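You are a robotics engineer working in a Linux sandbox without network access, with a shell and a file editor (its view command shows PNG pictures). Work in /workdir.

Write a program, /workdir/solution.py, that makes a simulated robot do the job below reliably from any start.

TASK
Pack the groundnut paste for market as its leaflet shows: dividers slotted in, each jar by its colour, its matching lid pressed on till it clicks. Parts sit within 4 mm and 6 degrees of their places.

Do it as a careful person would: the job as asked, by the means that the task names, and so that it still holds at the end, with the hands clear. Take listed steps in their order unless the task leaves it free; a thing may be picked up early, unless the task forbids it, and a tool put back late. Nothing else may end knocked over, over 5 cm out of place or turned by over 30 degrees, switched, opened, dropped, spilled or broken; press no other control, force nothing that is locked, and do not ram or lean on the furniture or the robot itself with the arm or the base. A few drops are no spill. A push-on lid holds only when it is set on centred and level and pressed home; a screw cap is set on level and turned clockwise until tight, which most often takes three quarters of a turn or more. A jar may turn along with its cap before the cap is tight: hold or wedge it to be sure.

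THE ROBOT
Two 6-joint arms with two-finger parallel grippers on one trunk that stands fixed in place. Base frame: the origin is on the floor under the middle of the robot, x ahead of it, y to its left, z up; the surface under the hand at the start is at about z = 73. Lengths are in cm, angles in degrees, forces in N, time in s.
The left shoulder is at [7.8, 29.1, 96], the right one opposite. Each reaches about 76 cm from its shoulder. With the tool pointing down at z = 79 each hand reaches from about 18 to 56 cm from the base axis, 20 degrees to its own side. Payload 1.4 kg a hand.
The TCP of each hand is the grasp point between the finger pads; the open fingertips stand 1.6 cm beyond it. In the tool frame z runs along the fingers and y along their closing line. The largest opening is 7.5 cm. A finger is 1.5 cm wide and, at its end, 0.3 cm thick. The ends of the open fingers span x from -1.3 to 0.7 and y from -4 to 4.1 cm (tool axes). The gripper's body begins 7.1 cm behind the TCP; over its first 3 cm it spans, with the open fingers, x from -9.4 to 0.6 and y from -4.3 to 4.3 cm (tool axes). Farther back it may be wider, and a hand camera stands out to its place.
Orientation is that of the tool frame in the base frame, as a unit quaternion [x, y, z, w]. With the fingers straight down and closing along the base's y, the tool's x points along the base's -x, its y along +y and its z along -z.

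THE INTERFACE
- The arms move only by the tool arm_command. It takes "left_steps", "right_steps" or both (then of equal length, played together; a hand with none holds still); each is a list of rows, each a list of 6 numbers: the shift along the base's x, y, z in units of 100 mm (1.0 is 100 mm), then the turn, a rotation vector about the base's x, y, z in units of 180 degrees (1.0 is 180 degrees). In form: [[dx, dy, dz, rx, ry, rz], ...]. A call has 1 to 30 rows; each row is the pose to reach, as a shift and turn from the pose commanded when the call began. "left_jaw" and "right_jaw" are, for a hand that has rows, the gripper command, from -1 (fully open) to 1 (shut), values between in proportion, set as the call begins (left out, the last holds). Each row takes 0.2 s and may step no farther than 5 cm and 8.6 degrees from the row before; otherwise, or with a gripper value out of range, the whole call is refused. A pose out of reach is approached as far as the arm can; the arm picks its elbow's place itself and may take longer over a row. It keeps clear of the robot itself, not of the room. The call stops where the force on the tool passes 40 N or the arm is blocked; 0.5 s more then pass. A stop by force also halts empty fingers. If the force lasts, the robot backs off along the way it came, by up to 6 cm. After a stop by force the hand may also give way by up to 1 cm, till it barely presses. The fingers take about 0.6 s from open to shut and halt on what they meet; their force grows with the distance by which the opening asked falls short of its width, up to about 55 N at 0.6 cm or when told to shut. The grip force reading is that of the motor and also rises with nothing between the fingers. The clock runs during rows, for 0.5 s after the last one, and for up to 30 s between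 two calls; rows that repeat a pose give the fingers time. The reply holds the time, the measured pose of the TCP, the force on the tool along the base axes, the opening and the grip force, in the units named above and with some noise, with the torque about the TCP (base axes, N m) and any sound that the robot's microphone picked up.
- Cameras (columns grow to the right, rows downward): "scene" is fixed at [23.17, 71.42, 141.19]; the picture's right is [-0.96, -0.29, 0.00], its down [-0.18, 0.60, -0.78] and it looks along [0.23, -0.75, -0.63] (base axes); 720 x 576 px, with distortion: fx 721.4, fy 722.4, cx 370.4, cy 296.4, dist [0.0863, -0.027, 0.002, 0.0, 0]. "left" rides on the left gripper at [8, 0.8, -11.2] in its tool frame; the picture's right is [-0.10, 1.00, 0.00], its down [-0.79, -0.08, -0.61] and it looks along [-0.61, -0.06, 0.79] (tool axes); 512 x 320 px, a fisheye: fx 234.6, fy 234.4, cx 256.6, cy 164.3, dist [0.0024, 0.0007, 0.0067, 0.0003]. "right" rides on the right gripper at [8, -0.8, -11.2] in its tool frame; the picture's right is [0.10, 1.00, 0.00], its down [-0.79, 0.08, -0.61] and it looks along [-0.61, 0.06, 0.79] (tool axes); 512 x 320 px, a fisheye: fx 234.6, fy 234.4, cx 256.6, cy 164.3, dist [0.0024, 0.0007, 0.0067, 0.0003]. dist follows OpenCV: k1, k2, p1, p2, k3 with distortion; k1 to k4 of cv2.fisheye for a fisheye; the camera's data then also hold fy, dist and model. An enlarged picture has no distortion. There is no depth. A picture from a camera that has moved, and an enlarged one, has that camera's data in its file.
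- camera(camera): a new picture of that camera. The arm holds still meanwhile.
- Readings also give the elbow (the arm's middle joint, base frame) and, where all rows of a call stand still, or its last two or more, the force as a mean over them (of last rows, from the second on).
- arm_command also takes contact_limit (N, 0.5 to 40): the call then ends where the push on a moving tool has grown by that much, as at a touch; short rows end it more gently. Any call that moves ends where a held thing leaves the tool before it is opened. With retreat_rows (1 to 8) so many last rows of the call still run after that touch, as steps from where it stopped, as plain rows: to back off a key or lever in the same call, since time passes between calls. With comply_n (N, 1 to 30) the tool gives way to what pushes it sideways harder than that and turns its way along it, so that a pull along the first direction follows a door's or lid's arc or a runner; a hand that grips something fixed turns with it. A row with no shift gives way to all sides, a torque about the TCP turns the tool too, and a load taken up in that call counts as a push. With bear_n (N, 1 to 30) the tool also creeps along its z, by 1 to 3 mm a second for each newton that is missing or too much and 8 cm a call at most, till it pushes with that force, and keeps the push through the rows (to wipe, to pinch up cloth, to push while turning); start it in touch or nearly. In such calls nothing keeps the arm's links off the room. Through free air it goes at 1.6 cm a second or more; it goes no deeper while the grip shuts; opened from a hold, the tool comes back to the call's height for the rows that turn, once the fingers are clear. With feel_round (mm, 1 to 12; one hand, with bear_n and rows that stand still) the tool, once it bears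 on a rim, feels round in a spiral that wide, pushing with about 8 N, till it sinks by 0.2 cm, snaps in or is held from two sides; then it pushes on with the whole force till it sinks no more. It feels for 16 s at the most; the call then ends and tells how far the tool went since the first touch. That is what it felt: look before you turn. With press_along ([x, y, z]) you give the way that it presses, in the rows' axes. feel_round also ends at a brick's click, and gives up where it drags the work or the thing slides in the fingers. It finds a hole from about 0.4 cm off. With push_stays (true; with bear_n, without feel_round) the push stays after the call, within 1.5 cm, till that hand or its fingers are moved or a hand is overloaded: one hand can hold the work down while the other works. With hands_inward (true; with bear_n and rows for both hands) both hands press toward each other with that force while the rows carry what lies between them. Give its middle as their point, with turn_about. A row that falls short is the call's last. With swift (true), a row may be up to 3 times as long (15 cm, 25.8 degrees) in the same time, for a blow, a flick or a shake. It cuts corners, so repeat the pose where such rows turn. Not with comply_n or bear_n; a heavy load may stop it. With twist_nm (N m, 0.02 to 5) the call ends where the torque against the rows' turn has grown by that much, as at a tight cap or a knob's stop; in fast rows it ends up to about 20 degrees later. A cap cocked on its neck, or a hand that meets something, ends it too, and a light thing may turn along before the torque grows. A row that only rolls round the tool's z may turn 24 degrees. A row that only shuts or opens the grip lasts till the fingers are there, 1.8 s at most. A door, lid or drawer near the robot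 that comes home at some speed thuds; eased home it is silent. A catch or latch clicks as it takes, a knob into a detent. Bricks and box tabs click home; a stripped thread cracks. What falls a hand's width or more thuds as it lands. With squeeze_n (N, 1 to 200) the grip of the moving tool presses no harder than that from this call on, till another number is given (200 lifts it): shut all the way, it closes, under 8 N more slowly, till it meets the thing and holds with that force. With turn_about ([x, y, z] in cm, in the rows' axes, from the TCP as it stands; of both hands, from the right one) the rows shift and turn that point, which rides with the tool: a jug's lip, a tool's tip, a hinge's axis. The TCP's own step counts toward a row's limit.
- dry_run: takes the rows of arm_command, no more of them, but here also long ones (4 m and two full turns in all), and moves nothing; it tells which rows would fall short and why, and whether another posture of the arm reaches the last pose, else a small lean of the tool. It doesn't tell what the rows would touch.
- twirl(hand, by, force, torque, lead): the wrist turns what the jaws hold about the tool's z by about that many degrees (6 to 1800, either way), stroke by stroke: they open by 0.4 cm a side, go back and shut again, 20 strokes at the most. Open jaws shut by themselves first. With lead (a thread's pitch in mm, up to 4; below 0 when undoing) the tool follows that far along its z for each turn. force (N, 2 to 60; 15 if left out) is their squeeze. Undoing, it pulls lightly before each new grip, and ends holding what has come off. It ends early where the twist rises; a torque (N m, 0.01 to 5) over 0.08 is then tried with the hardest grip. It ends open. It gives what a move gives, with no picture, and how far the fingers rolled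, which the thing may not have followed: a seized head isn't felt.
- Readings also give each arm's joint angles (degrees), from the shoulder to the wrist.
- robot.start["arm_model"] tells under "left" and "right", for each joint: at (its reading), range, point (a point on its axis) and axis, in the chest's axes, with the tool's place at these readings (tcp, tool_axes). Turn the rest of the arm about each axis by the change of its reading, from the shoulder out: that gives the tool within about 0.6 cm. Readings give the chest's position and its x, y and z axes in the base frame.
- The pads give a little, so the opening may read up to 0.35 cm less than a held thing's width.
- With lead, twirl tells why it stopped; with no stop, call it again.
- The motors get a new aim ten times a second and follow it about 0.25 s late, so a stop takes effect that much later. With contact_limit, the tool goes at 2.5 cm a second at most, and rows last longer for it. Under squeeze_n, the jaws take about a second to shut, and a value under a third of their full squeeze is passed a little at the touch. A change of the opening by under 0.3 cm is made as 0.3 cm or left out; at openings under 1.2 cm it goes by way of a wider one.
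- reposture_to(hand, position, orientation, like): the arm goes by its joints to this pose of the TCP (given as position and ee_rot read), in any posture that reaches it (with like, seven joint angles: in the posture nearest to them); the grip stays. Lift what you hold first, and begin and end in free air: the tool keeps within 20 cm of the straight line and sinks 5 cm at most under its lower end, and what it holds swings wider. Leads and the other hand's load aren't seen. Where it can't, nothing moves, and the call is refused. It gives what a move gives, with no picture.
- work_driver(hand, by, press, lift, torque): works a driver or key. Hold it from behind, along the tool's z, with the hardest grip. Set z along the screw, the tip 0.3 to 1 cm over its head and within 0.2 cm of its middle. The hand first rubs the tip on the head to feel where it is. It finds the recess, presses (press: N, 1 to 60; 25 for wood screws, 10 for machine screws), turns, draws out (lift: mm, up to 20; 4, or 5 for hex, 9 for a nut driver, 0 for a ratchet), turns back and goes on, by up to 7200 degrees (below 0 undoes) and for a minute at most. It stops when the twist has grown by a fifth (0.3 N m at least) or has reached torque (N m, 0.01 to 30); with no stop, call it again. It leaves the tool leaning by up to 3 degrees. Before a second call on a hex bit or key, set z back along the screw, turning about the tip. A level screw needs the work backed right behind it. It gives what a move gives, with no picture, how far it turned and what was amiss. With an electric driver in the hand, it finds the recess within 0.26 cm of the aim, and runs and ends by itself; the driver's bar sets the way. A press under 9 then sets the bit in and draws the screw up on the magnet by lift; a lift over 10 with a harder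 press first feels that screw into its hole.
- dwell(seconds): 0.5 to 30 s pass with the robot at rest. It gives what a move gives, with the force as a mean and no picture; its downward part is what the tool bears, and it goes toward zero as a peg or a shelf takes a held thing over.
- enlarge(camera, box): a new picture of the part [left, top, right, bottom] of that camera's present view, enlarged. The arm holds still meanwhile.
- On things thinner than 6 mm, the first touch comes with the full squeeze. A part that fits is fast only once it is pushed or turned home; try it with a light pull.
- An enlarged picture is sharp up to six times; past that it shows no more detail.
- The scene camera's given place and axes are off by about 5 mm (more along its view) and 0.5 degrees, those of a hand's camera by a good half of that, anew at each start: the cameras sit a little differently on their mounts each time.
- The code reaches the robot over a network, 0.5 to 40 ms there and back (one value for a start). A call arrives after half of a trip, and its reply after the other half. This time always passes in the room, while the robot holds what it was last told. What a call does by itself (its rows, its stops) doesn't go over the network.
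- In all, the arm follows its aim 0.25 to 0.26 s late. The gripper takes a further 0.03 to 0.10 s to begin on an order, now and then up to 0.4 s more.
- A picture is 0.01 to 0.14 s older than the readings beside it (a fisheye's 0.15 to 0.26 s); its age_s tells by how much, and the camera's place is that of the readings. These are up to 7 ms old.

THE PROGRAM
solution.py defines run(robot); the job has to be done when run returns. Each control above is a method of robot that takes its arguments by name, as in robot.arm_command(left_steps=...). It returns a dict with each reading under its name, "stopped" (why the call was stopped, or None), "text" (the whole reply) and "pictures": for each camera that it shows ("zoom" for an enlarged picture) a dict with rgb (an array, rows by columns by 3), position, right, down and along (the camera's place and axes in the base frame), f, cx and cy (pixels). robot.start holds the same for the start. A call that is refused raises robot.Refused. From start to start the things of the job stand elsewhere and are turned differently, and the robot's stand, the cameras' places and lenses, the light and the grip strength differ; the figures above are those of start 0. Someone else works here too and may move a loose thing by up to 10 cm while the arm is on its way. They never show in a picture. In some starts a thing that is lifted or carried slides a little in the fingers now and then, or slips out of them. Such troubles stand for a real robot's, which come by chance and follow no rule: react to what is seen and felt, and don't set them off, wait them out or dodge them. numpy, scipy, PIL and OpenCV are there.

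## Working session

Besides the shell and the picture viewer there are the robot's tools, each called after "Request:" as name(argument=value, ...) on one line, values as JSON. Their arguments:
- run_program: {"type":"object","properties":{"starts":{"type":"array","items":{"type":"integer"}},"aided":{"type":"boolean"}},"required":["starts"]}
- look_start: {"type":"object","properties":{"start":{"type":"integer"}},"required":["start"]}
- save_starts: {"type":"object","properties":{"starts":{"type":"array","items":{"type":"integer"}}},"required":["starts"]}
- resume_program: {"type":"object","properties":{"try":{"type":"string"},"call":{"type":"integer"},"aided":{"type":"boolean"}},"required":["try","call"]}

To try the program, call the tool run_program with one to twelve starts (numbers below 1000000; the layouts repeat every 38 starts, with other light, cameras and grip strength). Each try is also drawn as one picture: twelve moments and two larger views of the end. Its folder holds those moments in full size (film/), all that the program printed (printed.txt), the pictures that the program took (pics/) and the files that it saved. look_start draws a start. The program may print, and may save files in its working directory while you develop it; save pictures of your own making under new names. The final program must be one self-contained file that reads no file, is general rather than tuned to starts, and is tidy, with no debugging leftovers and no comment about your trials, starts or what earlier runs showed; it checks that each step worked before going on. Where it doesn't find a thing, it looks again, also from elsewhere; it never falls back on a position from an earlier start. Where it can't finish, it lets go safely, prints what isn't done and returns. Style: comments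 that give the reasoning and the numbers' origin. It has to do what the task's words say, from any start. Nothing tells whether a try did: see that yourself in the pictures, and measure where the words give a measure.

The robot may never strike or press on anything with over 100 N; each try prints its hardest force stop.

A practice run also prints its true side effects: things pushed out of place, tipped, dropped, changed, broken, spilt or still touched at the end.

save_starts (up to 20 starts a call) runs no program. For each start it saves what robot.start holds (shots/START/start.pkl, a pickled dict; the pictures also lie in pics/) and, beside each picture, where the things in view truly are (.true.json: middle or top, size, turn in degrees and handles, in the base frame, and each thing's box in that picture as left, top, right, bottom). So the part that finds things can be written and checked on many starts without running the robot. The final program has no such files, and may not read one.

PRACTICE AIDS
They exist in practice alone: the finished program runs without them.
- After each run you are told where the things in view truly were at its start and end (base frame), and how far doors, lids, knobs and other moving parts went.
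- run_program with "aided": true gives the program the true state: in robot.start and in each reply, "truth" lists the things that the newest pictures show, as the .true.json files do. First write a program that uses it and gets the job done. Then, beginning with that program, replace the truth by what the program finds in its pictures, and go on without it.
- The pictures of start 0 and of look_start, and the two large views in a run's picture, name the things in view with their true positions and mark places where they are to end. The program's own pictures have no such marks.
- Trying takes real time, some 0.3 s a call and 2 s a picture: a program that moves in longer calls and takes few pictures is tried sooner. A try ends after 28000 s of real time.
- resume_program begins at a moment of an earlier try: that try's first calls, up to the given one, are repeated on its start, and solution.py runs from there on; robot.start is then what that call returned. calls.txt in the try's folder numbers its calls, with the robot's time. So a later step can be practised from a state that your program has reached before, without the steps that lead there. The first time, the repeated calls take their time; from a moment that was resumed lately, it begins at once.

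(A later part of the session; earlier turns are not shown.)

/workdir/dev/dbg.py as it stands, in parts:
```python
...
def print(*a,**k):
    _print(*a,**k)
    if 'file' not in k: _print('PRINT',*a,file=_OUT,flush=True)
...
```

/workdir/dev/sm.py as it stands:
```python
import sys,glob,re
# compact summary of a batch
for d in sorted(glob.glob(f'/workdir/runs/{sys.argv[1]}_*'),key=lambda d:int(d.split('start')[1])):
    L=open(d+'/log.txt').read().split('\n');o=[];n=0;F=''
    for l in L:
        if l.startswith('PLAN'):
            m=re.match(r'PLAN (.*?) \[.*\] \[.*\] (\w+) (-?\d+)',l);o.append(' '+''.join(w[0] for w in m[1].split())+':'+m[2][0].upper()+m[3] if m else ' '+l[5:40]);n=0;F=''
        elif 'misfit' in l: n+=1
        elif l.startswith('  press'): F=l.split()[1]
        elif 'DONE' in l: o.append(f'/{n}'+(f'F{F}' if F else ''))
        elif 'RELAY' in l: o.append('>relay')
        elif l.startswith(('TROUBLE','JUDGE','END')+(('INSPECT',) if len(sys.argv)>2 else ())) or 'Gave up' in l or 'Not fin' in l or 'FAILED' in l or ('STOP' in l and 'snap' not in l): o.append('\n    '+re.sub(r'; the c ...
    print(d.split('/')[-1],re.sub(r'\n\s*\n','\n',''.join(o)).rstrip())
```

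Request:
run_program(starts=[154,165,167,170,176,177,178,183,185,188,174,189], aided=true)

```text
start 154: the program ran to its end; ended at 2772 s after 1382 calls; force stops 0; side effects: none; picture: runs/055_start154/film.png
truly, at the start (base frame, cm): market crate middle [55.8, -10.1, 75.3], turned -89.0 degrees; long divider middle [45.2, -8.3, 75.6], turned -89.0 degrees; short divider middle [36.8, -8.4, 75.6], turned -89.0 degrees; short divider middle [41.0, -8.3, 75.6], turned -89.0 degrees; smooth paste jar middle [67.3, 6.6, 76.1], turned -162.0 degrees; smooth paste jar middle [55.5, 17.1, 76.1], turned -84.0 degrees; smooth paste jar middle [42.0, 7.7, 76.1], turned -59.0 degrees; crunchy paste jar middle [69.7, 16.1, 76.1], turned -168.0 degrees; crunchy paste jar middle [58.8, 8.0, 76.1], turned -75.0 degrees; crunchy paste jar middle [46.4, 16.7, 76.1], turned -51.0 degrees; jar lid middle [68.7, -34.7, 73.8], turned 174.0 degrees; jar lid middle [55.8, -26.2, 73.8], turned -1.0 degrees; jar lid middle [40.5, -34.0, 73.8], turned -1.0 degrees; jar lid middle [68.9, -23.6, 73.8], turned -20.0 degrees; jar lid middle [58.6, -33.9, 73.8], turned 94.0 degrees; jar lid middle [38.6, -23.2, 73.8], turned 176.0 degrees
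truly, at the end (base frame, cm): market crate middle [50.9, -11.0, 75.3], turned -92.0 degrees; long divider middle [50.9, -11.0, 75.6], turned -92.0 degrees; short divider middle [50.8, -14.3, 75.6], turned 178.0 degrees; short divider middle [51.1, -7.7, 75.6], turned 179.0 degrees; smooth paste jar middle [67.5, 6.6, 76.1], turned -162.0 degrees; smooth paste jar middle [55.5, 17.1, 76.1], turned -84.0 degrees; smooth paste jar middle [42.0, 7.7, 76.1], turned -60.0 degrees; crunchy paste jar middle [69.7, 16.1, 76.1], turned -168.0 degrees; crunchy paste jar middle [51.2, 6.6, 75.7], turned -90.0 degrees; crunchy paste jar middle [46.4, 16.7, 76.1], turned -51.0 degrees; jar lid middle [68.7, -34.7, 73.8], turned 174.0 degrees; jar lid middle [55.8, -26.2, 73.8], turned -1.0 degrees; jar lid middle [40.5, -34.0, 73.8], turned -1.0 degrees; jar lid middle [68.9, -23.6, 73.8], turned -20.0 degrees; jar lid middle [58.6, -33.9, 73.8], turned 94.0 degrees; jar lid middle [38.6, -23.2, 73.8], turned 176.0 degrees
Trouble: the left arm was stopped: stopped in row 9 (left hand): the held thing left the tool; the commanded pose is now the measured one.
Trouble: the left arm was stopped: stopped in row 10 (left hand): the held thing left the tool; the commanded pose is now the measured one.
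Trouble: the red jar on its side needs another hold.
Trouble: the left arm was stopped: stopped in row 6 (left hand): the held thing left the tool; the commanded pose is now the measured one.
Trouble: the left arm was stopped: stopped in row 11 (left hand): the held thing left the tool; the commanded pose is now the measured one.
Gave up on the step of the red jars. Not done: red jars, yellow jars, red lids, yellow lids

start 165: the program ran to its end; ended at 1837 s after 966 calls; force stops 0; side effects: none; picture: runs/055_start165/film.png
truly, at the start (base frame, cm): market crate middle [55.5, 6.7, 75.3], turned -87.0 degrees; long divider middle [41.9, 5.9, 75.6], turned -98.0 degrees; short divider middle [33.6, 7.0, 75.6], turned -98.0 degrees; short divider middle [37.7, 6.5, 75.6], turned -98.0 degrees; smooth paste jar middle [70.3, 8.2, 76.1], turned 66.0 degrees; smooth paste jar middle [67.2, 23.8, 76.1], turned 35.0 degrees; smooth paste jar middle [37.7, 21.8, 76.1], turned -55.0 degrees; crunchy paste jar middle [68.5, 33.0, 76.1], turned 133.0 degrees; crunchy paste jar middle [50.3, 23.1, 76.1], turned -89.0 degrees; crunchy paste jar middle [47.3, 31.7, 76.1], turned 77.0 degrees; jar lid middle [72.5, -25.9, 73.8], turned -154.0 degrees; jar lid middle [55.7, -14.4, 73.8], turned 20.0 degrees; jar lid middle [42.5, -20.2, 73.8], turned 12.0 degrees; jar lid middle [70.0, -7.4, 73.8], turned -32.0 degrees; jar lid middle [59.3, -24.9, 73.8], turned -95.0 degrees; jar lid middle [45.5, -12.2, 73.8], turned -81.0 degrees
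truly, at the end (base frame, cm): market crate middle [55.3, 6.5, 75.3], turned -86.0 degrees; long divider middle [55.4, 6.5, 75.6], turned -86.0 degrees; short divider middle [55.5, 3.3, 75.6], turned 4.0 degrees; short divider middle [55.1, 9.9, 75.6], turned 4.0 degrees; smooth paste jar middle [51.5, 13.0, 76.9], turned 43.0 degrees; smooth paste jar middle [52.3, -0.3, 76.9], turned -7.0 degrees; smooth paste jar middle [52.0, 6.3, 76.9], turned -81.0 degrees; crunchy paste jar middle [59.1, 0.1, 76.9], turned 88.0 degrees; crunchy paste jar middle [58.2, 13.5, 76.9], turned -116.0 degrees; crunchy paste jar middle [58.5, 6.8, 76.9], turned -75.0 degrees; jar lid middle [51.5, 13.0, 79.6], turned -101.0 degrees; jar lid middle [52.3, -0.3, 79.6], turned 61.0 degrees; jar lid middle [52.0, 6.3, 79.6], turned 45.0 degrees; jar lid middle [59.1, 0.1, 79.6], turned -21.0 degrees; jar lid middle [58.5, 6.8, 79.6], turned -43.0 degrees; jar lid middle [58.1, 13.5, 79.7], turned -62.0 degrees
Trouble: the yellow jar needs another hold.
The crate is packed.

start 167: the program ran to its end; ended at 2098 s after 1044 calls; force stops 0; side effects: none; picture: runs/055_start167/film.png
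truly, at the start (base frame, cm): market crate middle [61.0, -0.6, 75.3], turned 174.0 degrees; long divider middle [41.5, 2.0, 75.6], turned -75.0 degrees; short divider middle [33.4, -0.2, 75.6], turned -75.0 degrees; short divider middle [37.5, 0.9, 75.6], turned -75.0 degrees; smooth paste jar middle [63.2, 16.4, 76.1], turned -128.0 degrees; smooth paste jar middle [53.9, 26.9, 76.1], turned -80.0 degrees; smooth paste jar middle [42.0, 18.5, 76.1], turned -86.0 degrees; crunchy paste jar middle [67.0, 28.1, 76.1], turned -33.0 degrees; crunchy paste jar middle [54.3, 16.0, 76.1], turned -101.0 degrees; crunchy paste jar middle [40.4, 27.0, 76.1], turned -73.0 degrees; jar lid middle [71.4, -28.6, 73.8], turned -129.0 degrees; jar lid middle [54.4, -20.0, 73.8], turned 23.0 degrees; jar lid middle [40.3, -25.1, 73.8], turned 40.0 degrees; jar lid middle [63.3, -19.9, 73.8], turned 12.0 degrees; jar lid middle [54.4, -29.8, 73.8], turned 14.0 degrees; jar lid middle [43.9, -12.6, 73.8], turned -3.0 degrees
truly, at the end (base frame, cm): market crate middle [55.2, 0.3, 75.3], turned 151.0 degrees; long divider middle [55.1, 0.2, 75.6], turned -29.0 degrees; short divider middle [58.1, -1.3, 75.6], turned -119.0 degrees; short divider middle [52.3, 1.8, 75.6], turned -119.0 degrees; smooth paste jar middle [56.8, 3.2, 76.9], turned -144.0 degrees; smooth paste jar middle [62.5, 0.0, 76.9], turned -174.0 degrees; smooth paste jar middle [51.0, 6.3, 76.9], turned -69.0 degrees; crunchy paste jar middle [59.5, -5.8, 76.9], turned -102.0 degrees; crunchy paste jar middle [48.0, 0.4, 76.9], turned -161.0 degrees; crunchy paste jar middle [53.5, -2.6, 76.9], turned -130.0 degrees; jar lid middle [62.5, 0.0, 79.6], turned -102.0 degrees; jar lid middle [51.0, 6.2, 79.7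], turned 68.0 degrees; jar lid middle [56.8, 3.2, 79.6], turned 76.0 degrees; jar lid middle [53.5, -2.6, 79.6], turned 33.0 degrees; jar lid middle [59.5, -5.8, 79.6], turned 147.0 degrees; jar lid middle [48.0, 0.4, 79.6], turned 8.0 degrees
The crate is packed.

start 170: the program ran to its end; ended at 2077 s after 1067 calls; force stops 0; side effects: none; picture: runs/055_start170/film.png
truly, at the start (base frame, cm): market crate middle [54.6, 6.5, 75.3], turned -90.0 degrees; long divider middle [42.0, 1.2, 75.6], turned -71.0 degrees; short divider middle [34.1, -1.5, 75.6], turned -71.0 degrees; short divider middle [38.0, -0.2, 75.6], turned -71.0 degrees; smooth paste jar middle [68.3, 9.6, 76.1], turned 159.0 degrees; smooth paste jar middle [54.5, 31.9, 76.1], turned -85.0 degrees; smooth paste jar middle [38.3, 20.9, 76.1], turned -137.0 degrees; crunchy paste jar middle [63.5, 25.6, 76.1], turned -39.0 degrees; crunchy paste jar middle [50.9, 23.3, 76.1], turned -96.0 degrees; crunchy paste jar middle [39.4, 31.2, 76.1], turned 168.0 degrees; jar lid middle [74.8, -23.7, 73.8], turned 113.0 degrees; jar lid middle [68.5, -2.3, 73.8], turned -179.0 degrees; jar lid middle [38.1, -24.4, 73.8], turned -109.0 degrees; jar lid middle [61.7, -12.2, 73.8], turned -149.0 degrees; jar lid middle [58.9, -21.0, 73.8], turned -161.0 degrees; jar lid middle [40.6, -15.7, 73.8], turned 75.0 degrees
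truly, at the end (base frame, cm): market crate middle [51.0, 9.4, 75.3], turned -90.0 degrees; long divider middle [51.0, 9.4, 75.6], turned -90.0 degrees; short divider middle [51.0, 6.2, 75.6], turned 0.0 degrees; short divider middle [51.0, 12.7, 75.6], turned 0.0 degrees; smooth paste jar middle [47.9, 9.3, 76.9], turned 168.0 degrees; smooth paste jar middle [47.7, 16.0, 76.9], turned -128.0 degrees; smooth paste jar middle [47.7, 2.8, 76.9], turned -169.0 degrees; crunchy paste jar middle [54.3, 3.0, 76.9], turned -75.0 degrees; crunchy paste jar middle [54.4, 9.5, 76.9], turned -91.0 degrees; crunchy paste jar middle [54.5, 16.0, 76.9], turned 124.0 degrees; jar lid middle [47.9, 9.3, 79.6], turned 127.0 degrees; jar lid middle [47.7, 16.0, 79.6], turned 172.0 degrees; jar lid middle [47.7, 2.8, 79.7], turned -102.0 degrees; jar lid middle [54.4, 3.0, 79.7], turned -134.0 degrees; jar lid middle [54.5, 16.0, 79.6], turned -129.0 degrees; jar lid middle [54.4, 9.5, 79.6], turned 94.0 degrees
Trouble: the left arm was stopped: stopped in row 1 (left hand): the held thing left the tool; the commanded pose is now the measured one.
The crate is packed.

start 176: the program ran to its end; ended at 1949 s after 982 calls; force stops 0; side effects: none; picture: runs/055_start176/film.png
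truly, at the start (base frame, cm): market crate middle [59.5, 4.3, 75.3], turned 161.0 degrees; long divider middle [40.5, 7.9, 75.6], turned -79.0 degrees; short divider middle [32.2, 6.3, 75.6], turned -79.0 degrees; short divider middle [36.3, 7.1, 75.6], turned -79.0 degrees; smooth paste jar middle [65.6, 24.5, 76.1], turned -103.0 degrees; smooth paste jar middle [54.5, 31.9, 76.1], turned -85.0 degrees; smooth paste jar middle [42.6, 23.1, 76.1], turned -71.0 degrees; crunchy paste jar middle [66.3, 33.1, 76.1], turned -162.0 degrees; crunchy paste jar middle [54.3, 19.3, 76.1], turned -7.0 degrees; crunchy paste jar middle [44.1, 32.8, 76.1], turned -66.0 degrees; jar lid middle [77.4, -18.4, 73.8], turned -131.0 degrees; jar lid middle [52.5, -11.5, 73.8], turned -8.0 degrees; jar lid middle [46.5, -23.4, 73.8], turned 159.0 degrees; jar lid middle [64.1, -13.2, 73.8], turned 42.0 degrees; jar lid middle [59.8, -22.2, 73.8], turned -21.0 degrees; jar lid middle [42.8, -11.1, 73.8], turned 100.0 degrees
truly, at the end (base frame, cm): market crate middle [54.1, 3.4, 75.3], turned 139.0 degrees; long divider middle [54.2, 3.5, 75.6], turned -41.0 degrees; short divider middle [56.6, 1.3, 75.6], turned -131.0 degrees; short divider middle [51.7, 5.6, 75.6], turned -131.0 degrees; smooth paste jar middle [61.3, 1.6, 76.9], turned -145.0 degrees; smooth paste jar middle [56.3, 6.1, 76.9], turned -98.0 degrees; smooth paste jar middle [51.4, 10.3, 76.9], turned -67.0 degrees; crunchy paste jar middle [57.0, -3.3, 76.9], turned 160.0 degrees; crunchy paste jar middle [52.1, 0.8, 76.9], turned -27.0 degrees; crunchy paste jar middle [47.0, 5.2, 76.9], turned -133.0 degrees; jar lid middle [61.3, 1.6, 79.6], turned -130.0 degrees; jar lid middle [51.4, 10.3, 79.6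], turned 25.0 degrees; jar lid middle [56.3, 6.1, 79.6], turned -150.0 degrees; jar lid middle [57.0, -3.3, 79.6], turned 74.0 degrees; jar lid middle [52.1, 0.8, 79.6], turned 7.0 degrees; jar lid middle [47.0, 5.2, 79.6], turned 118.0 degrees
Trouble: the yellow lid does not follow the fingers.
The crate is packed.

start 177: the program ran to its end; ended at 2539 s after 1448 calls; force stops 0; side effects: none; picture: runs/055_start177/film.png
truly, at the start (base frame, cm): market crate middle [58.7, -4.7, 75.3], turned -171.0 degrees; long divider middle [40.2, -3.1, 75.6], turned -82.0 degrees; short divider middle [31.9, -4.2, 75.6], turned -82.0 degrees; short divider middle [36.1, -3.6, 75.6], turned -82.0 degrees; smooth paste jar middle [69.5, 9.6, 76.1], turned -110.0 degrees; smooth paste jar middle [58.4, 22.9, 76.1], turned -174.0 degrees; smooth paste jar middle [37.5, 12.1, 76.1], turned -89.0 degrees; crunchy paste jar middle [70.0, 19.5, 76.1], turned 23.0 degrees; crunchy paste jar middle [47.4, 10.9, 76.1], turned -111.0 degrees; crunchy paste jar middle [57.8, 13.8, 76.1], turned -76.0 degrees; jar lid middle [63.7, -31.6, 73.8], turned 39.0 degrees; jar lid middle [57.0, -20.2, 73.8], turned 18.0 degrees; jar lid middle [35.6, -33.9, 73.8], turned 28.0 degrees; jar lid middle [66.7, -19.9, 73.8], turned 165.0 degrees; jar lid middle [49.0, -31.2, 73.8], turned 143.0 degrees; jar lid middle [40.9, -18.3, 73.8], turned -175.0 degrees
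truly, at the end (base frame, cm): market crate middle [53.9, -2.6, 75.3], turned -159.0 degrees; long divider middle [53.9, -2.7, 75.6], turned -159.0 degrees; short divider middle [57.0, -1.4, 75.6], turned -69.0 degrees; short divider middle [50.8, -3.9, 75.6], turned -69.0 degrees; smooth paste jar middle [58.7, 2.5, 76.9], turned -130.0 degrees; smooth paste jar middle [46.7, -2.2, 76.9], turned 172.0 degrees; smooth paste jar middle [53.0, 0.2, 76.9], turned -83.0 degrees; crunchy paste jar middle [55.4, -5.8, 76.9], turned 7.0 degrees; crunchy paste jar middle [61.6, -3.3, 76.9], turned -133.0 degrees; crunchy paste jar middle [49.1, -8.2, 76.9], turned -82.0 degrees; jar lid middle [58.7, 2.5, 79.6], turned 88.0 degrees; jar lid middle [53.0, 0.2, 79.6], turned 40.0 degrees; jar lid middle [35.6, -33.9, 73.8], turned 28.0 degrees; jar lid middle [61.6, -3.3, 79.6], turned -178.0 degrees; jar lid middle [55.4, -5.8, 79.6], turned 171.0 degrees; jar lid middle [49.1, -8.2, 79.6], turned 138.0 degrees
Trouble: the yellow lid is not where it was.
Trouble: the yellow lid is not where it was.
Trouble: the yellow lid is not where it was.
Trouble: the yellow lid is not where it was.
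Trouble: the yellow lid is not where it was.
Trouble: the yellow lid is not where it was.
Trouble: the yellow lid is not where it was.
Trouble: the yellow lid is not where it was.
Trouble: the yellow lid is not where it was.
Trouble: the yellow lid is not where it was.
Trouble: the yellow lid is not where it was.
Trouble: the yellow lid is not where it was.
Gave up on the step of the yellow lids. Not done: yellow lids

start 178: the program ran to its end; ended at 657 s after 336 calls; force stops 0; side effects: none; picture: runs/055_start178/film.png
truly, at the start (base frame, cm): market crate middle [61.5, 6.5, 75.3], turned -90.0 degrees; long divider middle [48.4, 5.7, 75.6], turned -97.0 degrees; short divider middle [40.1, 6.7, 75.6], turned -97.0 degrees; short divider middle [44.3, 6.2, 75.6], turned -97.0 degrees; smooth paste jar middle [75.5, 12.2, 76.1], turned -71.0 degrees; smooth paste jar middle [56.9, 29.6, 76.1], turned -80.0 degrees; smooth paste jar middle [41.1, 23.3, 76.1], turned 37.0 degrees; crunchy paste jar middle [70.9, 28.3, 76.1], turned 150.0 degrees; crunchy paste jar middle [60.4, 22.0, 76.1], turned 92.0 degrees; crunchy paste jar middle [40.4, 33.3, 76.1], turned 86.0 degrees; jar lid middle [70.6, -20.4, 73.8], turned -146.0 degrees; jar lid middle [63.0, -11.6, 73.8], turned -10.0 degrees; jar lid middle [45.0, -24.3, 73.8], turned 77.0 degrees; jar lid middle [75.0, -2.7, 73.8], turned 90.0 degrees; jar lid middle [56.7, -24.2, 73.8], turned 68.0 degrees; jar lid middle [50.5, -10.0, 73.8], turned -50.0 degrees
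truly, at the end (base frame, cm): market crate middle [57.3, 6.0, 75.3], turned -75.0 degrees; long divider middle [57.3, 6.0, 75.6], turned -75.0 degrees; short divider middle [43.6, 1.1, 75.1], turned -93.0 degrees; short divider middle [39.9, 4.2, 75.6], turned -97.0 degrees; smooth paste jar middle [75.5, 12.2, 76.1], turned -71.0 degrees; smooth paste jar middle [56.9, 29.6, 76.1], turned -80.0 degrees; smooth paste jar middle [41.1, 23.3, 76.1], turned 37.0 degrees; crunchy paste jar middle [70.9, 28.3, 76.1], turned 150.0 degrees; crunchy paste jar middle [60.4, 22.0, 76.1], turned 92.0 degrees; crunchy paste jar middle [40.4, 33.3, 76.1], turned 86.0 degrees; jar lid middle [70.6, -20.4, 73.8], turned -146.0 degrees; jar lid middle [63.0, -11.6, 73.8], turned -10.0 degrees; jar lid middle [45.0, -24.3, 73.8], turned 77.0 degrees; jar lid middle [75.0, -2.7, 73.8], turned 90.0 degrees; jar lid middle [56.7, -24.2, 73.8], turned 68.0 degrees; jar lid middle [50.5, -10.0, 73.8], turned -50.0 degrees
Trouble: the right arm was stopped: stopped in row 10 (right hand): the held thing left the tool; the commanded pose is now the measured one.
Trouble: the short divider has fallen out of its slots.
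Trouble: the short divider has fallen out of its slots.
Trouble: the short divider has fallen out of its slots.
Trouble: the short divider has fallen out of its slots.
Trouble: the short divider has fallen out of its slots.
Trouble: the short divider has fallen out of its slots.
Trouble: the short divider has fallen out of its slots.
Trouble: the short divider has fallen out of its slots.
Trouble: the short divider has fallen out of its slots.
Trouble: the short divider has fallen out of its slots.
Trouble: the short divider has fallen out of its slots.
Gave up on the step of the short dividers. Not done: short dividers, red jars, yellow jars, red lids, yellow lids

start 183: the program ran to its end; ended at 1978 s after 1035 calls; force stops 0; side effects: none; picture: runs/055_start183/film.png
truly, at the start (base frame, cm): market crate middle [56.5, 6.5, 75.3], turned -90.0 degrees; long divider middle [39.4, 6.0, 75.6], turned -91.0 degrees; short divider middle [31.0, 6.2, 75.6], turned -91.0 degrees; short divider middle [35.2, 6.1, 75.6], turned -91.0 degrees; smooth paste jar middle [67.2, 23.6, 76.1], turned -102.0 degrees; smooth paste jar middle [50.8, 32.3, 76.1], turned 35.0 degrees; smooth paste jar middle [43.0, 22.0, 76.1], turned -62.0 degrees; crunchy paste jar middle [60.0, 32.5, 76.1], turned -99.0 degrees; crunchy paste jar middle [54.8, 22.2, 76.1], turned -78.0 degrees; crunchy paste jar middle [36.2, 31.2, 76.1], turned 70.0 degrees; jar lid middle [69.0, -14.5, 73.8], turned 74.0 degrees; jar lid middle [53.9, -9.6, 73.8], turned 23.0 degrees; jar lid middle [42.4, -18.7, 73.8], turned 33.0 degrees; jar lid middle [69.5, 1.7, 73.8], turned 6.0 degrees; jar lid middle [60.3, -23.6, 73.8], turned -19.0 degrees; jar lid middle [35.0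, -9.3, 73.8], turned 1.0 degrees
truly, at the end (base frame, cm): market crate middle [51.5, 7.9, 75.3], turned -89.0 degrees; long divider middle [51.6, 8.0, 75.6], turned -89.0 degrees; short divider middle [51.6, 4.7, 75.6], turned 1.0 degrees; short divider middle [51.5, 11.3, 75.6], turned 1.0 degrees; smooth paste jar middle [48.0, 14.5, 76.9], turned -141.0 degrees; smooth paste jar middle [48.4, 1.2, 76.9], turned -12.0 degrees; smooth paste jar middle [48.2, 8.0, 76.9], turned -82.0 degrees; crunchy paste jar middle [54.8, 8.0, 76.9], turned -145.0 degrees; crunchy paste jar middle [54.7, 14.7, 76.9], turned -86.0 degrees; crunchy paste jar middle [54.8, 1.5, 76.9], turned -72.0 degrees; jar lid middle [48.0, 14.5, 79.6], turned 93.0 degrees; jar lid middle [48.4, 1.2, 79.6], turned 36.0 degrees; jar lid middle [48.2, 8.0, 79.6], turned 43.0 degrees; jar lid middle [54.8, 1.5, 79.7], turned 40.0 degrees; jar lid middle [54.7, 14.7, 79.6], turned 30.0 degrees; jar lid middle [54.8, 8.0, 79.6], turned 30.0 degrees
The crate is packed.

start 185: the program ran to its end; ended at 1927 s after 992 calls; force stops 0; side effects: none; picture: runs/055_start185/film.png
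truly, at the start (base frame, cm): market crate middle [60.3, 6.0, 75.3], turned -85.0 degrees; long divider middle [46.5, 5.1, 75.6], turned -79.0 degrees; short divider middle [38.2, 3.6, 75.6], turned -79.0 degrees; short divider middle [42.4, 4.4, 75.6], turned -79.0 degrees; smooth paste jar middle [68.6, 23.4, 76.1], turned 94.0 degrees; smooth paste jar middle [54.5, 31.9, 76.1], turned -85.0 degrees; smooth paste jar middle [43.4, 20.5, 76.1], turned 12.0 degrees; crunchy paste jar middle [63.3, 32.3, 76.1], turned -60.0 degrees; crunchy paste jar middle [54.8, 23.0, 76.1], turned -73.0 degrees; crunchy paste jar middle [35.5, 31.0, 76.1], turned -46.0 degrees; jar lid middle [77.1, -16.5, 73.8], turned -49.0 degrees; jar lid middle [54.3, -10.3, 73.8], turned 6.0 degrees; jar lid middle [36.1, -14.7, 73.8], turned -167.0 degrees; jar lid middle [67.9, -11.6, 73.8], turned -4.0 degrees; jar lid middle [56.0, -20.8, 73.8], turned 149.0 degrees; jar lid middle [45.8, -13.4, 73.8], turned -20.0 degrees
truly, at the end (base frame, cm): market crate middle [53.8, 8.8, 75.3], turned -77.0 degrees; long divider middle [53.9, 8.8, 75.6], turned -77.0 degrees; short divider middle [54.6, 5.6, 75.6], turned 13.0 degrees; short divider middle [53.1, 12.0, 75.6], turned 13.0 degrees; smooth paste jar middle [52.1, 1.6, 76.9], turned 69.0 degrees; smooth paste jar middle [49.2, 14.4, 76.9], turned -111.0 degrees; smooth paste jar middle [50.7, 8.0, 76.9], turned -3.0 degrees; crunchy paste jar middle [58.6, 3.1, 76.9], turned -90.0 degrees; crunchy paste jar middle [55.7, 16.0, 76.9], turned -70.0 degrees; crunchy paste jar middle [57.0, 9.5, 76.9], turned -85.0 degrees; jar lid middle [50.7, 8.0, 79.6], turned -4.0 degrees; jar lid middle [52.1, 1.6, 79.6], turned 19.0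 degrees; jar lid middle [49.2, 14.4, 79.6], turned -130.0 degrees; jar lid middle [57.0, 9.5, 79.6], turned 15.0 degrees; jar lid middle [55.7, 16.0, 79.6], turned -147.0 degrees; jar lid middle [58.6, 3.1, 79.6], turned 2.0 degrees
Trouble: the yellow lid is not where it was.
The crate is packed.

start 188: the program ran to its end; ended at 1907 s after 955 calls; force stops 0; side effects: none; picture: runs/055_start188/film.png
truly, at the start (base frame, cm): market crate middle [56.0, -5.0, 75.3], turned -89.0 degrees; long divider middle [40.7, 4.0, 75.6], turned -105.0 degrees; short divider middle [32.6, 6.2, 75.6], turned -105.0 degrees; short divider middle [36.6, 5.1, 75.6], turned -105.0 degrees; smooth paste jar middle [69.1, 8.8, 76.1], turned 19.0 degrees; smooth paste jar middle [56.8, 22.8, 76.1], turned -5.0 degrees; smooth paste jar middle [49.8, 12.4, 76.1], turned -126.0 degrees; crunchy paste jar middle [69.5, 17.6, 76.1], turned 68.0 degrees; crunchy paste jar middle [59.0, 11.3, 76.1], turned 1.0 degrees; crunchy paste jar middle [45.7, 23.0, 76.1], turned -59.0 degrees; jar lid middle [72.5, -33.5, 73.8], turned -118.0 degrees; jar lid middle [53.4, -20.7, 73.8], turned -5.0 degrees; jar lid middle [44.8, -32.9, 73.8], turned 45.0 degrees; jar lid middle [68.4, -24.0, 73.8], turned 160.0 degrees; jar lid middle [55.4, -32.4, 73.8], turned 17.0 degrees; jar lid middle [38.5, -14.1, 73.8], turned -8.0 degrees
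truly, at the end (base frame, cm): market crate middle [53.3, -5.5, 75.3], turned -89.0 degrees; long divider middle [53.4, -5.5, 75.6], turned -89.0 degrees; short divider middle [53.3, -2.2, 75.6], turned -179.0 degrees; short divider middle [53.5, -8.8, 75.6], turned -179.0 degrees; smooth paste jar middle [50.2, -12.3, 76.9], turned -11.0 degrees; smooth paste jar middle [49.9, 1.1, 76.9], turned -33.0 degrees; smooth paste jar middle [50.1, -5.6, 76.9], turned -147.0 degrees; crunchy paste jar middle [56.7, -5.3, 76.9], turned 34.0 degrees; crunchy paste jar middle [56.5, 1.2, 76.9], turned -20.0 degrees; crunchy paste jar middle [56.7, -11.9, 76.9], turned -86.0 degrees; jar lid middle [49.9, 1.1, 79.6], turned -77.0 degrees; jar lid middle [50.1, -5.6, 79.6], turned -56.0 degrees; jar lid middle [50.2, -12.3, 79.6], turned 74.0 degrees; jar lid middle [56.5, 1.2, 79.7], turned -174.0 degrees; jar lid middle [56.7, -11.9, 79.6], turned 66.0 degrees; jar lid middle [56.7, -5.3, 79.6], turned -8.0 degrees
Trouble: the yellow lid is not where it was.
Trouble: the yellow lid is not where it was.
The crate is packed.

start 174: the program ran to its end; ended at 1518 s after 763 calls; force stops 0; side effects: none; picture: runs/055_start174/film.png
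truly, at the start (base frame, cm): market crate middle [41.5, -3.5, 75.3], turned -90.0 degrees; long divider middle [26.8, -3.1, 75.6], turned -95.0 degrees; short divider middle [18.4, -2.5, 75.6], turned -95.0 degrees; short divider middle [22.6, -2.8, 75.6], turned -95.0 degrees; smooth paste jar middle [52.3, 13.4, 76.1], turned 12.0 degrees; smooth paste jar middle [41.8, 21.0, 76.1], turned -92.0 degrees; smooth paste jar middle [28.4, 14.3, 76.1], turned -180.0 degrees; crunchy paste jar middle [54.8, 21.4, 76.1], turned -102.0 degrees; crunchy paste jar middle [41.4, 13.6, 76.1], turned -94.0 degrees; crunchy paste jar middle [20.6, 10.8, 76.1], turned -115.0 degrees; jar lid middle [52.7, -26.1, 73.8], turned -122.0 degrees; jar lid middle [42.9, -20.0, 73.8], turned -25.0 degrees; jar lid middle [20.9, -29.0, 73.8], turned 84.0 degrees; jar lid middle [55.8, -5.1, 73.8], turned 108.0 degrees; jar lid middle [35.8, -30.4, 73.8], turned 48.0 degrees; jar lid middle [25.3, -19.3, 73.8], turned -10.0 degrees
truly, at the end (base frame, cm): market crate middle [40.8, -3.6, 75.3], turned -91.0 degrees; long divider middle [40.8, -3.6, 75.6], turned -91.0 degrees; short divider middle [40.8, -6.8, 75.6], turned 179.0 degrees; short divider middle [40.9, -0.2, 75.6], turned 179.0 degrees; smooth paste jar middle [37.4, -3.3, 76.9], turned -15.0 degrees; smooth paste jar middle [37.4, -9.9, 76.9], turned -129.0 degrees; smooth paste jar middle [37.6, 3.0, 76.9], turned 145.0 degrees; crunchy paste jar middle [44.0, -3.6, 76.9], turned -148.0 degrees; crunchy paste jar middle [44.2, 3.1, 76.9], turned -108.0 degrees; crunchy paste jar middle [43.9, -10.3, 76.9], turned -75.0 degrees; jar lid middle [37.4, -3.3, 79.6], turned -85.0 degrees; jar lid middle [37.6, 3.0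, 79.6], turned 6.0 degrees; jar lid middle [37.4, -9.9, 79.6], turned -173.0 degrees; jar lid middle [44.2, 3.1, 79.6], turned 130.0 degrees; jar lid middle [43.9, -10.3, 79.6], turned 86.0 degrees; jar lid middle [44.0, -3.6, 79.6], turned 48.0 degrees
The crate is packed.

start 189: the program ran to its end; ended at 1696 s after 882 calls; force stops 0; side effects: none; picture: runs/055_start189/film.png
truly, at the start (base frame, cm): market crate middle [48.1, 5.8, 75.3], turned -86.0 degrees; long divider middle [34.8, 4.4, 75.6], turned -104.0 degrees; short divider middle [26.7, 6.4, 75.6], turned -104.0 degrees; short divider middle [30.7, 5.4, 75.6], turned -104.0 degrees; smooth paste jar middle [55.4, 24.6, 76.1], turned -101.0 degrees; smooth paste jar middle [47.1, 31.2, 76.1], turned 174.0 degrees; smooth paste jar middle [33.3, 22.7, 76.1], turned 70.0 degrees; crunchy paste jar middle [68.0, 36.2, 76.1], turned -71.0 degrees; crunchy paste jar middle [47.2, 22.2, 76.1], turned -96.0 degrees; crunchy paste jar middle [37.5, 31.6, 76.1], turned -60.0 degrees; jar lid middle [57.8, -23.7, 73.8], turned -148.0 degrees; jar lid middle [43.8, -12.8, 73.8], turned 34.0 degrees; jar lid middle [24.1, -8.2, 73.8], turned -8.0 degrees; jar lid middle [53.0, -13.4, 73.8], turned -79.0 degrees; jar lid middle [34.0, -22.2, 73.8], turned -48.0 degrees; jar lid middle [32.8, -12.0, 73.8], turned 0.0 degrees
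truly, at the end (base frame, cm): market crate middle [45.2, 6.4, 75.3], turned -86.0 degrees; long divider middle [45.2, 6.4, 75.6], turned -86.0 degrees; short divider middle [45.4, 3.0, 75.6], turned -176.0 degrees; short divider middle [44.9, 9.7, 75.6], turned 4.0 degrees; smooth paste jar middle [41.4, 12.6, 76.9], turned -131.0 degrees; smooth paste jar middle [41.7, 6.1, 76.9], turned 97.0 degrees; smooth paste jar middle [42.4, -0.5, 76.9], turned 37.0 degrees; crunchy paste jar middle [49.0, -0.1, 76.9], turned -114.0 degrees; crunchy paste jar middle [48.0, 13.1, 76.9], turned -124.0 degrees; crunchy paste jar middle [48.5, 6.5, 76.9], turned -94.0 degrees; jar lid middle [41.7, 6.1, 79.7], turned -88.0 degrees; jar lid middle [42.4, -0.5, 79.6], turned 98.0 degrees; jar lid middle [41.4, 12.6, 79.6], turned 21.0 degrees; jar lid middle [48.5, 6.5, 79.6], turned -59.0 degrees; jar lid middle [49.0, -0.1, 79.6], turned -18.0 degrees; jar lid middle [48.0, 13.1, 79.6], turned 37.0 degrees
Trouble: the left arm was stopped: out of reach.
The crate is packed.
```

```bash
cd /workdir/dev; python3 sm.py 055 | cut -c1-330 | grep -v "^$" | head -120
```

```text
055_start154  sr:L12/0 sc:R12/0 ld:R19/10 sd:R12/15 sd:R12/6 rj:L32
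    SOUND/STOP  stopped in row 9 left hand: the held thing left the tool 639.8 call 320
    TROUBLE the left arm was stopped: stopped in row 9 left hand: the held thing left the tool travel 1443 glide 954 _p 2726 play 924 call 320
    suf:L44 suf:L36 suf:L36 suf:L36 suf:L36
    SOUND/STOP  stopped in row 10 left hand: the held thing left the tool 1066.9 call 526
    TROUBLE the left arm was stopped: stopped in row 10 left hand: the held thing left the tool set_right 2454 ease 969 _p 2726 play 924 call 526
    suf:L36
    TROUBLE the red jar on its side needs another hold <genexpr> 2640 advance 2597 set_right 2453 grip 1751 call 582
    suf:L36 suf:L36 suf:L36 suf:L36
    SOUND/STOP  stopped in row 6 left hand: the held thing left the tool 1394.1 call 693
    TROUBLE the left arm was stopped: stopped in row 6 left hand: the held thing left the tool travel 1443 glide 954 _p 2726 play 924 call 693
    suf:L36 suf:L36 suf:L36 suf:L36
    SOUND/STOP  stopped in row 11 left hand: the held thing left the tool 1720.1 call 857
    TROUBLE the left arm was stopped: stopped in row 11 left hand: the held thing left the tool set_right 2454 ease 969 _p 2726 play 924 call 857
    suf:L36 suf:L36 suf:L36 suf:L36 suf:L36 suf:L36 suf:L36 suf:L36 suf:L36 suf:L36 suf:L36 suf:L36 suf:L36 suf:L36 suf:L36 suf:L36
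    PRINT Gave up on the step of the red jars. Not done: red jars yellow jars red lids yellow lids
    JUDGE 3  l0/-0 s0/-0 s1/-0
    END calls 1382 clock 2772.2 real 2639 cpu 464
055_start165  ld:L19/6 sd:L26/9 sd:L12/6 f:L49
    TROUBLE the yellow jar needs another hold fetch_far_thing 2495 carry_aside 2460 take 1790 grip 1751 call 199
    f:L53 d:R56/0 rj:L41/5 rj:L32/5 rj:L26/5 yj:L37/5 yj:L19/5 yj:L19/5 rl:R37/4F20 rl:R19>relay rl:L32/9F20 rl:L26/4F27 yl:R26/4F20 yl:R45>relay yl:R12>relay yl:L26/4F20 yl:L19/4F20 f:L37/2 f:L32/3 f:L19/3 f:L12/2
    JUDGE 15  l1/-0 s1/-0 s1/-0 j2/0 j2/0 j0/0 j1/0 j2/0 j1/0 l2/-0 l2/-0 l0/-0 l1/-0 l1/-0 l2/1
    END calls 966 clock 1837.1 real 1974 cpu 215
055_start167  sr:L12/0 sc:L19/0 ld:L19/5 sd:R32/7 sd:R26/6 rj:L12>relay rj:L37>relay rj:R32/6 rj:R26/5 rj:L19/6 yj:L45/5 yj:L32/5 yj:L19/5 rl:R32/10F20 rl:R26/5F20 rl:R19/4F20 yl:R41/4F20 yl:R12>relay yl:R12>relay yl:L26/4F20 yl:L19/4F20 f:R32/2 f:R26/4 f:L19/5 f:R45/3 f:L32/3 f:L19/2
    JUDGE 15  l1/-0 s0/-0 s1/-0 j0/0 j1/0 j1/0 j1/0 j3/0 j1/0 l1/-0 l2/1 l0/-0 l1/-0 l1/-0 l3/-0
    END calls 1044 clock 2097.7 real 2315 cpu 297
055_start170  ld:L19/5 sd:L19/13 sd:L12/5 d:R64/0 rj:L26/5 rj:L19/5 rj:L19/5 yj:L19/6 yj:L49>relay
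    SOUND/STOP  stopped in row 1 left hand: the held thing left the tool 812.1 call 417
    TROUBLE the left arm was stopped: stopped in row 1 left hand: the held thing left the tool _l 2765 look 869 _p 2726 play 924 call 417
    yj:L19/5 yj:L19/5 rl:R32
    SOUND/STOP  stopped in row 19 right hand: the arm was blocked hand on something outside 1082.7 call 555
   /5F27 rl:L26/4F27 rl:R19>relay rl:L19/4F20 yl:R41>relay yl:L19/4F20 yl:R26/5F27 yl:R53>relay yl:L12/4F27 f:L26/5 f:L19/2 f:L12/2 f:L12/2 f:L26/3 f:L19/4 f:L19/2
    JUDGE 15  l0/-0 s1/-0 s0/-0 j2/0 j0/0 j0/0 j2/0 j1/0 j2/0 l2/-0 l0/-0 l0/1 l2/1 l2/-0 l1/-0
    END calls 1067 clock 2076.6 real 2211 cpu 259
055_start174  sr:R12/0 ld:R12/7 sd:R12/6 sd:R12/5 rj:L19/5 rj:L19/5 rj:R12/5 yj:R19/5 yj:L19/5 yj:L19/5 rl:R26/4F20 rl:L19/4F20 rl:R12/5F20 yl:R19/5F20 yl:R-22/5F20 yl:R12/4F27 f:L19/2 f:L12/2
    JUDGE 15  l0/-0 s1/-0 s1/-0 j3/0 j2/0 j1/0 j1/0 j2/0 j1/0 l3/-0 l1/-0 l2/-0 l2/-0 l1/-0 l1/-0
    END calls 763 clock 1518.4 real 1652 cpu 192
055_start176  sr:L12/0 sc:L19/0 ld:L19/5 sd:R32/13 sd:R26/6 d:R56
    TROUBLE the yellow lid does not follow the fingers advance 2600 fetch_far_thing 2495 drag 2386 draw_along 2370 call 275
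    d:R52/0 rj:L41/5 rj:L26/6 rj:L12/5 yj:L41/5 yj:L26/5 yj:L12/5 rl:R32/4F20 rl:R26/4F20 rl:L26/4F20 yl:R45/4F20 yl:R19>relay yl:R12>relay yl:L26/5F20 yl:L12/5F20 f:L19/2 f:L41/2 f:L26/3 f:L12/2
    JUDGE 15  l1/-0 s1/-0 s1/-0 j1/0 j2/0 j1/0 j1/0 j2/0 j1/0 l1/-0 l1/-0 l2/-0 l1/-0 l2/-0 l1/-0
    END calls 982 clock 1948.7 real 2098 cpu 271
055_start177  sr:L12/0 sc:R19/0 ld:R26/5 sd:L32/18 sd:L26/5 rj:R41/5 rj:L41/6 rj:L32/6 yj:L45/5 yj:L26/5 yj:L19/5 rl:R37/4F20 rl:R26/5F20 rl:R19/4F20 yl:R32>relay yl:L32/6F20 yl:R26/4F20 yl:R19
    TROUBLE the yellow lid is not where it was take 1790 grip 1743 look 1734 sight 1154 call 762
    yl:R19
    TROUBLE the yellow lid is not where it was take 1790 grip 1743 look 1734 sight 1154 call 823
    yl:R19
    TROUBLE the yellow lid is not where it was take 1790 grip 1743 look 1734 sight 1154 call 883
    yl:R19
    TROUBLE the yellow lid is not where it was take 1790 grip 1743 look 1734 sight 1154 call 946
    yl:R19
    TROUBLE the yellow lid is not where it was take 1790 grip 1743 look 1734 sight 1154 call 1007
    yl:R19
    TROUBLE the yellow lid is not where it was take 1790 grip 1743 look 1734 sight 1154 call 1066
    yl:R19
    TROUBLE the yellow lid is not where it was take 1790 grip 1743 look 1734 sight 1154 call 1128
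    yl:R19
    TROUBLE the yellow lid is not where it was take 1790 grip 1743 look 1734 sight 1154 call 1188
    yl:R19
    TROUBLE the yellow lid is not where it was take 1790 grip 1743 look 1734 sight 1154 call 1249
    yl:R19
    TROUBLE the yellow lid is not where it was take 1790 grip 1743 look 1734 sight 1154 call 1313
    yl:R19
    TROUBLE the yellow lid is not where it was take 1790 grip 1743 look 1734 sight 1154 call 1378
    yl:R19
    TROUBLE the yellow lid is not where it was take 1790 grip 1743 look 1734 sight 1154 call 1443
    PRINT Gave up on the step of the yellow lids. Not done: yellow lids
    JUDGE 14  l1/-0 s0/-0 s1/-0 j4/0! j3/0 j4/0! j3/0 j4/0 j2/0 l4/-0! l4/-0! l4/-0 l3/-0 l2/-0
    END calls 1448 clock 2538.8 real 2596 cpu 465
055_start178  sr:R12/0 sc:L26/0 ld:L26/9 sd:R32
    SOUND/STOP  stopped in row 10 right hand: the held thing left the tool 380.4 call 176
    TROUBLE the right arm was stopped: stopped in row 10 right hand: the held thing left the tool travel 1443 glide 954 _p 2726 play 924 call 176
    TROUBLE the short divider has fallen out of its slots pack 2639 recover 2629 find_again 1686 call 191
    TROUBLE the short divider has fallen out of its slots pack 2639 recover 2629 find_again 1686 call 205
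    TROUBLE the short divider has fallen out of its slots pack 2639 recover 2629 find_again 1686 call 219
    TROUBLE the short divider has fallen out of its slots pack 2639 recover 2629 find_again 1686 call 233
    TROUBLE the short divider has fallen out of its slots pack 2639 recover 2629 find_again 1686 call 247
    TROUBLE the short divider has fallen out of its slots pack 2639 recover 2629 find_again 1686 call 261
    TROUBLE the short divider has fallen out of its slots pack 2639 recover 2629 find_again 1686 call 275
    TROUBLE the short divider has fallen out of its slots pack 2639 recover 2629 find_again 1686 call 289
    TROUBLE the short divider has fallen out of its slots pack 2639 recover 2629 find_again 1686 call 303
    TROUBLE the short divider has fallen out of its slots pack 2639 recover 2629 find_again 1686 call 317
    TROUBLE the short divider has fallen out of its slots pack 2639 recover 2629 find_again 1686 call 331
    PRINT Gave up on the step of the short dividers. Not done: short dividers red jars yellow jars red lids yellow lids
    JUDGE 1  l0/-0
    END calls 336 clock 656.8 real 817 cpu 118
055_start183  sc:L12/0 ld:L26/6 sd:L12/7 sd:L19/5 d:R56/0 rj:L32/6 rj:L19/5 rj:L26/5 yj:L41/5 yj:L12/5 yj:L19/5 rl:R32/9F27 rl:R19>relay rl:L26/4F20 rl:L19/4F20 yl:R41>relay yl:R26>relay yl:L12/4F20 yl:L12/4F20 yl:R19/4F27 f:L32/2 f:L26/2 f:L19/5 f:L19/2 f:L12/2 f:L19/3 f:L19/2
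    JUDGE 15  l1/-0 s1/-0 s1/-0 j1/0 j1/0 j2/0 j0/0 j1/0 j2/0 l1/-0 l1/-0 l2/-0 l2/1 l1/-0 l0/-0
    END calls 1035 clock 1977.5 real 2144 cpu 242
055_start185  sr:L12/0 sc:L19/0 ld:L26/9 sd:L26/7 sd:L12/9 d:R56/0 rj:L37/5 rj:L26/5 rj:L19/5 yj:L41/5 yj:L19/5 yj:L19/6 rl:L32/4F20 rl:R12>relay rl:R45>relay rl:L26/4F20 rl:L19/4F20 yl:R26/4F20 yl:R49>relay yl:L12
    TROUBLE the yellow lid is not where it was advance 2603 deliver 2544 cap 2123 sight 1154 call 780
    yl:L12/4F20 yl:L19/4F20 f:L19/2 f:L26/2 f:L12/2 f:L12/2
    JUDGE 15  l1/-0 s1/-0 s0/-0 j0/0 j1/0 j1/0 j1/0 j2/0 j0/0 l1/-0 l0/-0 l1/-0 l0/-0 l2/-0 l1/-0
    END calls 992 clock 1927.3 real 2113 cpu 268
055_start188  ld:R26/5 sd:R26/6 sd:R19/5 rj:L32/5 rj:L12>relay rj:R26/5 rj:L41/7 yj:L45/5 yj:L26/5 yj:L19/5 rl:R37
    SOUND/STOP  stopped in row 16 right hand: the arm was blocked hand on something outside 1045.9 call 507
   /4F27 rl:R26/4F27 rl:R26/4F20 yl:R12/4F27 yl:R12
    TROUBLE the yellow lid is not where it was take 1790 grip 1743 look 1734 sight 1154 call 646
    yl:R12
    TROUBLE the yellow lid is not where it was take 1790 grip 1743 look 1734 sight 1154 call 664
    yl:R12/4F20 yl:R45>relay yl:L19/10F20 f:L32/3 f:R26/5 f:R19/2 f:L19/4
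    JUDGE 15  l1/-0 s1/-0 s1/-0 j2/0 j1/0 j1/0 j2/0 j0/0 j1/0 l1/-0 l1/-0 l2/-0 l0/1 l1/-0 l2/-0
    END calls 955 clock 1906.6 real 1951 cpu 213
055_start189  ld:L12/9 sd:R19/12 sd:L12/6 rj:L37/5 rj:L19/5 rj:L19/5 yj:L19/5 yj:L19/5 yj:L19/5 rl:R19/4F20 rl:R26/9F20 rl:L12/4F20 yl:R12/4F27 yl:R19/10F20 yl:L12
    TROUBLE the left arm was stopped: out of reach grip 1758 ease 974 _p 2726 play 924 call 703
    yl:L-3/4F20 f:L12/3 f:L12/2 f:L12/3 f:L12/2 f:L12/2
    JUDGE 15  l0/-0 s1/-0 s1/-0 j2/0 j2/0 j1/0 j2/0 j1/0 j1/0 l2/1 l1/-0 l2/-0 l1/-0 l2/-0 l1/-0
    END calls 882 clock 1696.1 real 1903 cpu 202
```

```bash
cd /workdir/dev; cat fs.py; grep -n "yellow lid\|places\|PLAN" ../runs/055_start177/log.txt | tail -42 | head -22 | cut -c1-200; grep -n "^map" ../runs/055_start177/log.txt; echo; grep -n -B8 -A6 "TROUBLE" ../runs/055_start188/log.txt | cut -c1-200
```

```text
import sys,glob
from util import *
# fs.py run n1 n2 ... (a-b ranges)  -> v/a.png
d=sorted(glob.glob(f'/workdir/runs/{sys.argv[1]}*'))[-1]
ns=[]
for a in sys.argv[2:]:
    ns+=list(range(int(a.split('-')[0]),int(a.split('-')[-1])+1))
ims=[cv2.imread(f'{d}/f{n:04d}.jpg') for n in ns];ims=[i for i in ims if i is not None]
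sheet(ims,min(len(ims),3 if len(ims)<7 else 4),'/workdir/dev/v/a.png',1 if len(ims)<7 else .8)
534:TROUBLE the yellow lid is not where it was [('take', 1790), ('grip', 1743), ('look', 1734), ('sight', 1154)] call 946
535:  places yellow lid 0.0l7(37,-32)
536:PLAN yellow lid [ 36.84 -32.21] [ 6.6 -3.3] right 19 0.0 6 2.5 call 1003
537:    [329] yellow lid score 0.24 n 24 z 1.3 [-0.   -0.08  0.   -0.31 -1.19 -0.18]
538:PRINT Trouble: the yellow lid is not where it was.
539:TROUBLE the yellow lid is not where it was [('take', 1790), ('grip', 1743), ('look', 1734), ('sight', 1154)] call 1007
540:  places yellow lid 0.0l7(37,-32)
541:PLAN yellow lid [ 36.93 -32.27] [ 6.6 -3.3] right 19 0.0 6 2.6 call 1062
542:    [330] yellow lid score 0.24 n 24 z 1.3 [ 0.   -0.09  0.   -0.43 -1.13 -0.16]
543:PRINT Trouble: the yellow lid is not where it was.
544:TROUBLE the yellow lid is not where it was [('take', 1790), ('grip', 1743), ('look', 1734), ('sight', 1154)] call 1066
545:  places yellow lid 0.0l8(37,-32)
546:PLAN yellow lid [ 36.86 -32.25] [ 6.6 -3.3] right 19 0.0 6 2.6 call 1124
547:    [331] yellow lid score 0.25 n 25 z 1.3 [-0.   -0.09  0.   -0.36 -1.19 -0.14]
548:PRINT Trouble: the yellow lid is not where it was.
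549:TROUBLE the yellow lid is not where it was [('take', 1790), ('grip', 1743), ('look', 1734), ('sight', 1154)] call 1128
550:  places yellow lid 0.0l6(37,-32)
551:PLAN yellow lid [ 36.88 -32.17] [ 6.6 -3.3] right 19 0.0 -4 2.5 call 1184
552:    [332] yellow lid score 0.26 n 22 z 1.3 [ 0.01 -0.07  0.   -0.44 -1.24 -0.03]
553:PRINT Trouble: the yellow lid is not where it was.
554:TROUBLE the yellow lid is not where it was [('take', 1790), ('grip', 1743), ('look', 1734), ('sight', 1154)] call 1188
555:  places yellow lid 0.0l8(37,-32)
22:map crate(59,-3) leaflet(76,-1) rack(36,-3) long divider(40,-2) short divider(36,-3) short divider(32,-4) red jar(47,12) red jar(58,15) red jar(69,21) yellow jar(37,13) yellow jar(58,24) yellow jar(69,11) red lid(41,-18) red lid(50,-30) red lid(67,-18) yellow lid(57,-19) yellow lid(64,-30) yellow lid(36,-33)

426-  press 20 [6.6, 2.8, 1.2] [-0.08 -0.1   0.1 ]
427-  SOUND/STOP ['heard: snap'] None 1322.7 call 639
428-  press 27 [-2.2, -1.0, -0.9] [-0.1  -0.09  0.  ]
429-    [269] crate0 score 0.79 n 481 z 0.4 [ 0.09  0.11  0.    0.03 -0.03  0.  ]
430-  DONE yellow lid 1328.2
431-PLAN yellow lid [ 44.06 -32.42] [ 6.6 -3.3] right 12 0.0 6 2.2 call 643
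432-    [270] yellow lid score 0.48 n 50 z 0.6 [-0.01 -0.09  0.   -0.39 -0.44 -0.3 ]
433-PRINT Trouble: the yellow lid is not where it was.
434:TROUBLE the yellow lid is not where it was [('take', 1790), ('grip', 1743), ('look', 1734), ('sight', 1154)] call 646
435-  places yellow lid 2.5l3(71,-33) 0.6l3(44,-33)
436-PLAN yellow lid [ 44.19 -32.71] [ 6.6 -3.3] right 12 0.0 6 2.2 call 660
437-    [271] yellow lid score 0.45 n 44 z 0.8 [-0.02 -0.1   0.   -0.51 -0.16 -0.2 ]
438-PRINT Trouble: the yellow lid is not where it was.
439:TROUBLE the yellow lid is not where it was [('take', 1790), ('grip', 1743), ('look', 1734), ('sight', 1154)] call 664
440-  places yellow lid 3.2l4(72,-33) 0.6l6(44,-33)
441-PLAN yellow lid [ 44.19 -32.74] [ 6.6 -3.3] right 12 0.0 6 2.2 call 687
442-    [272] yellow lid score 0.45 n 43 z 0.8 [-0.01 -0.1   0.   -0.56 -0.14 -0.19]
443-    [273] yellow lid score 0.68 n 56 z 0.7 [-0.04 -0.06  0.    0.09  0.16 -0.05]
444-    [274] yellow lid score 0.73 n 60 z 0.1 [-0.   -0.03  0.    0.   -0.   -0.01]
445-  take miss [-0.05  0.05 -0.14]
```

```bash
cd /workdir/dev; python3 fs.py 055_start177 325 326 331; cp v/a.png v/b.png; python3 fs.py 055_start188 270 271 273; python3 -c "
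import cv2,numpy as np
a=cv2.imread('v/a.png');b=cv2.imread('v/b.png');print(a.shape,b.shape);cv2.imwrite('v/a.png',np.vstack([b,a]))"
```

```text
(512, 1536, 3) (512, 1536, 3)
```

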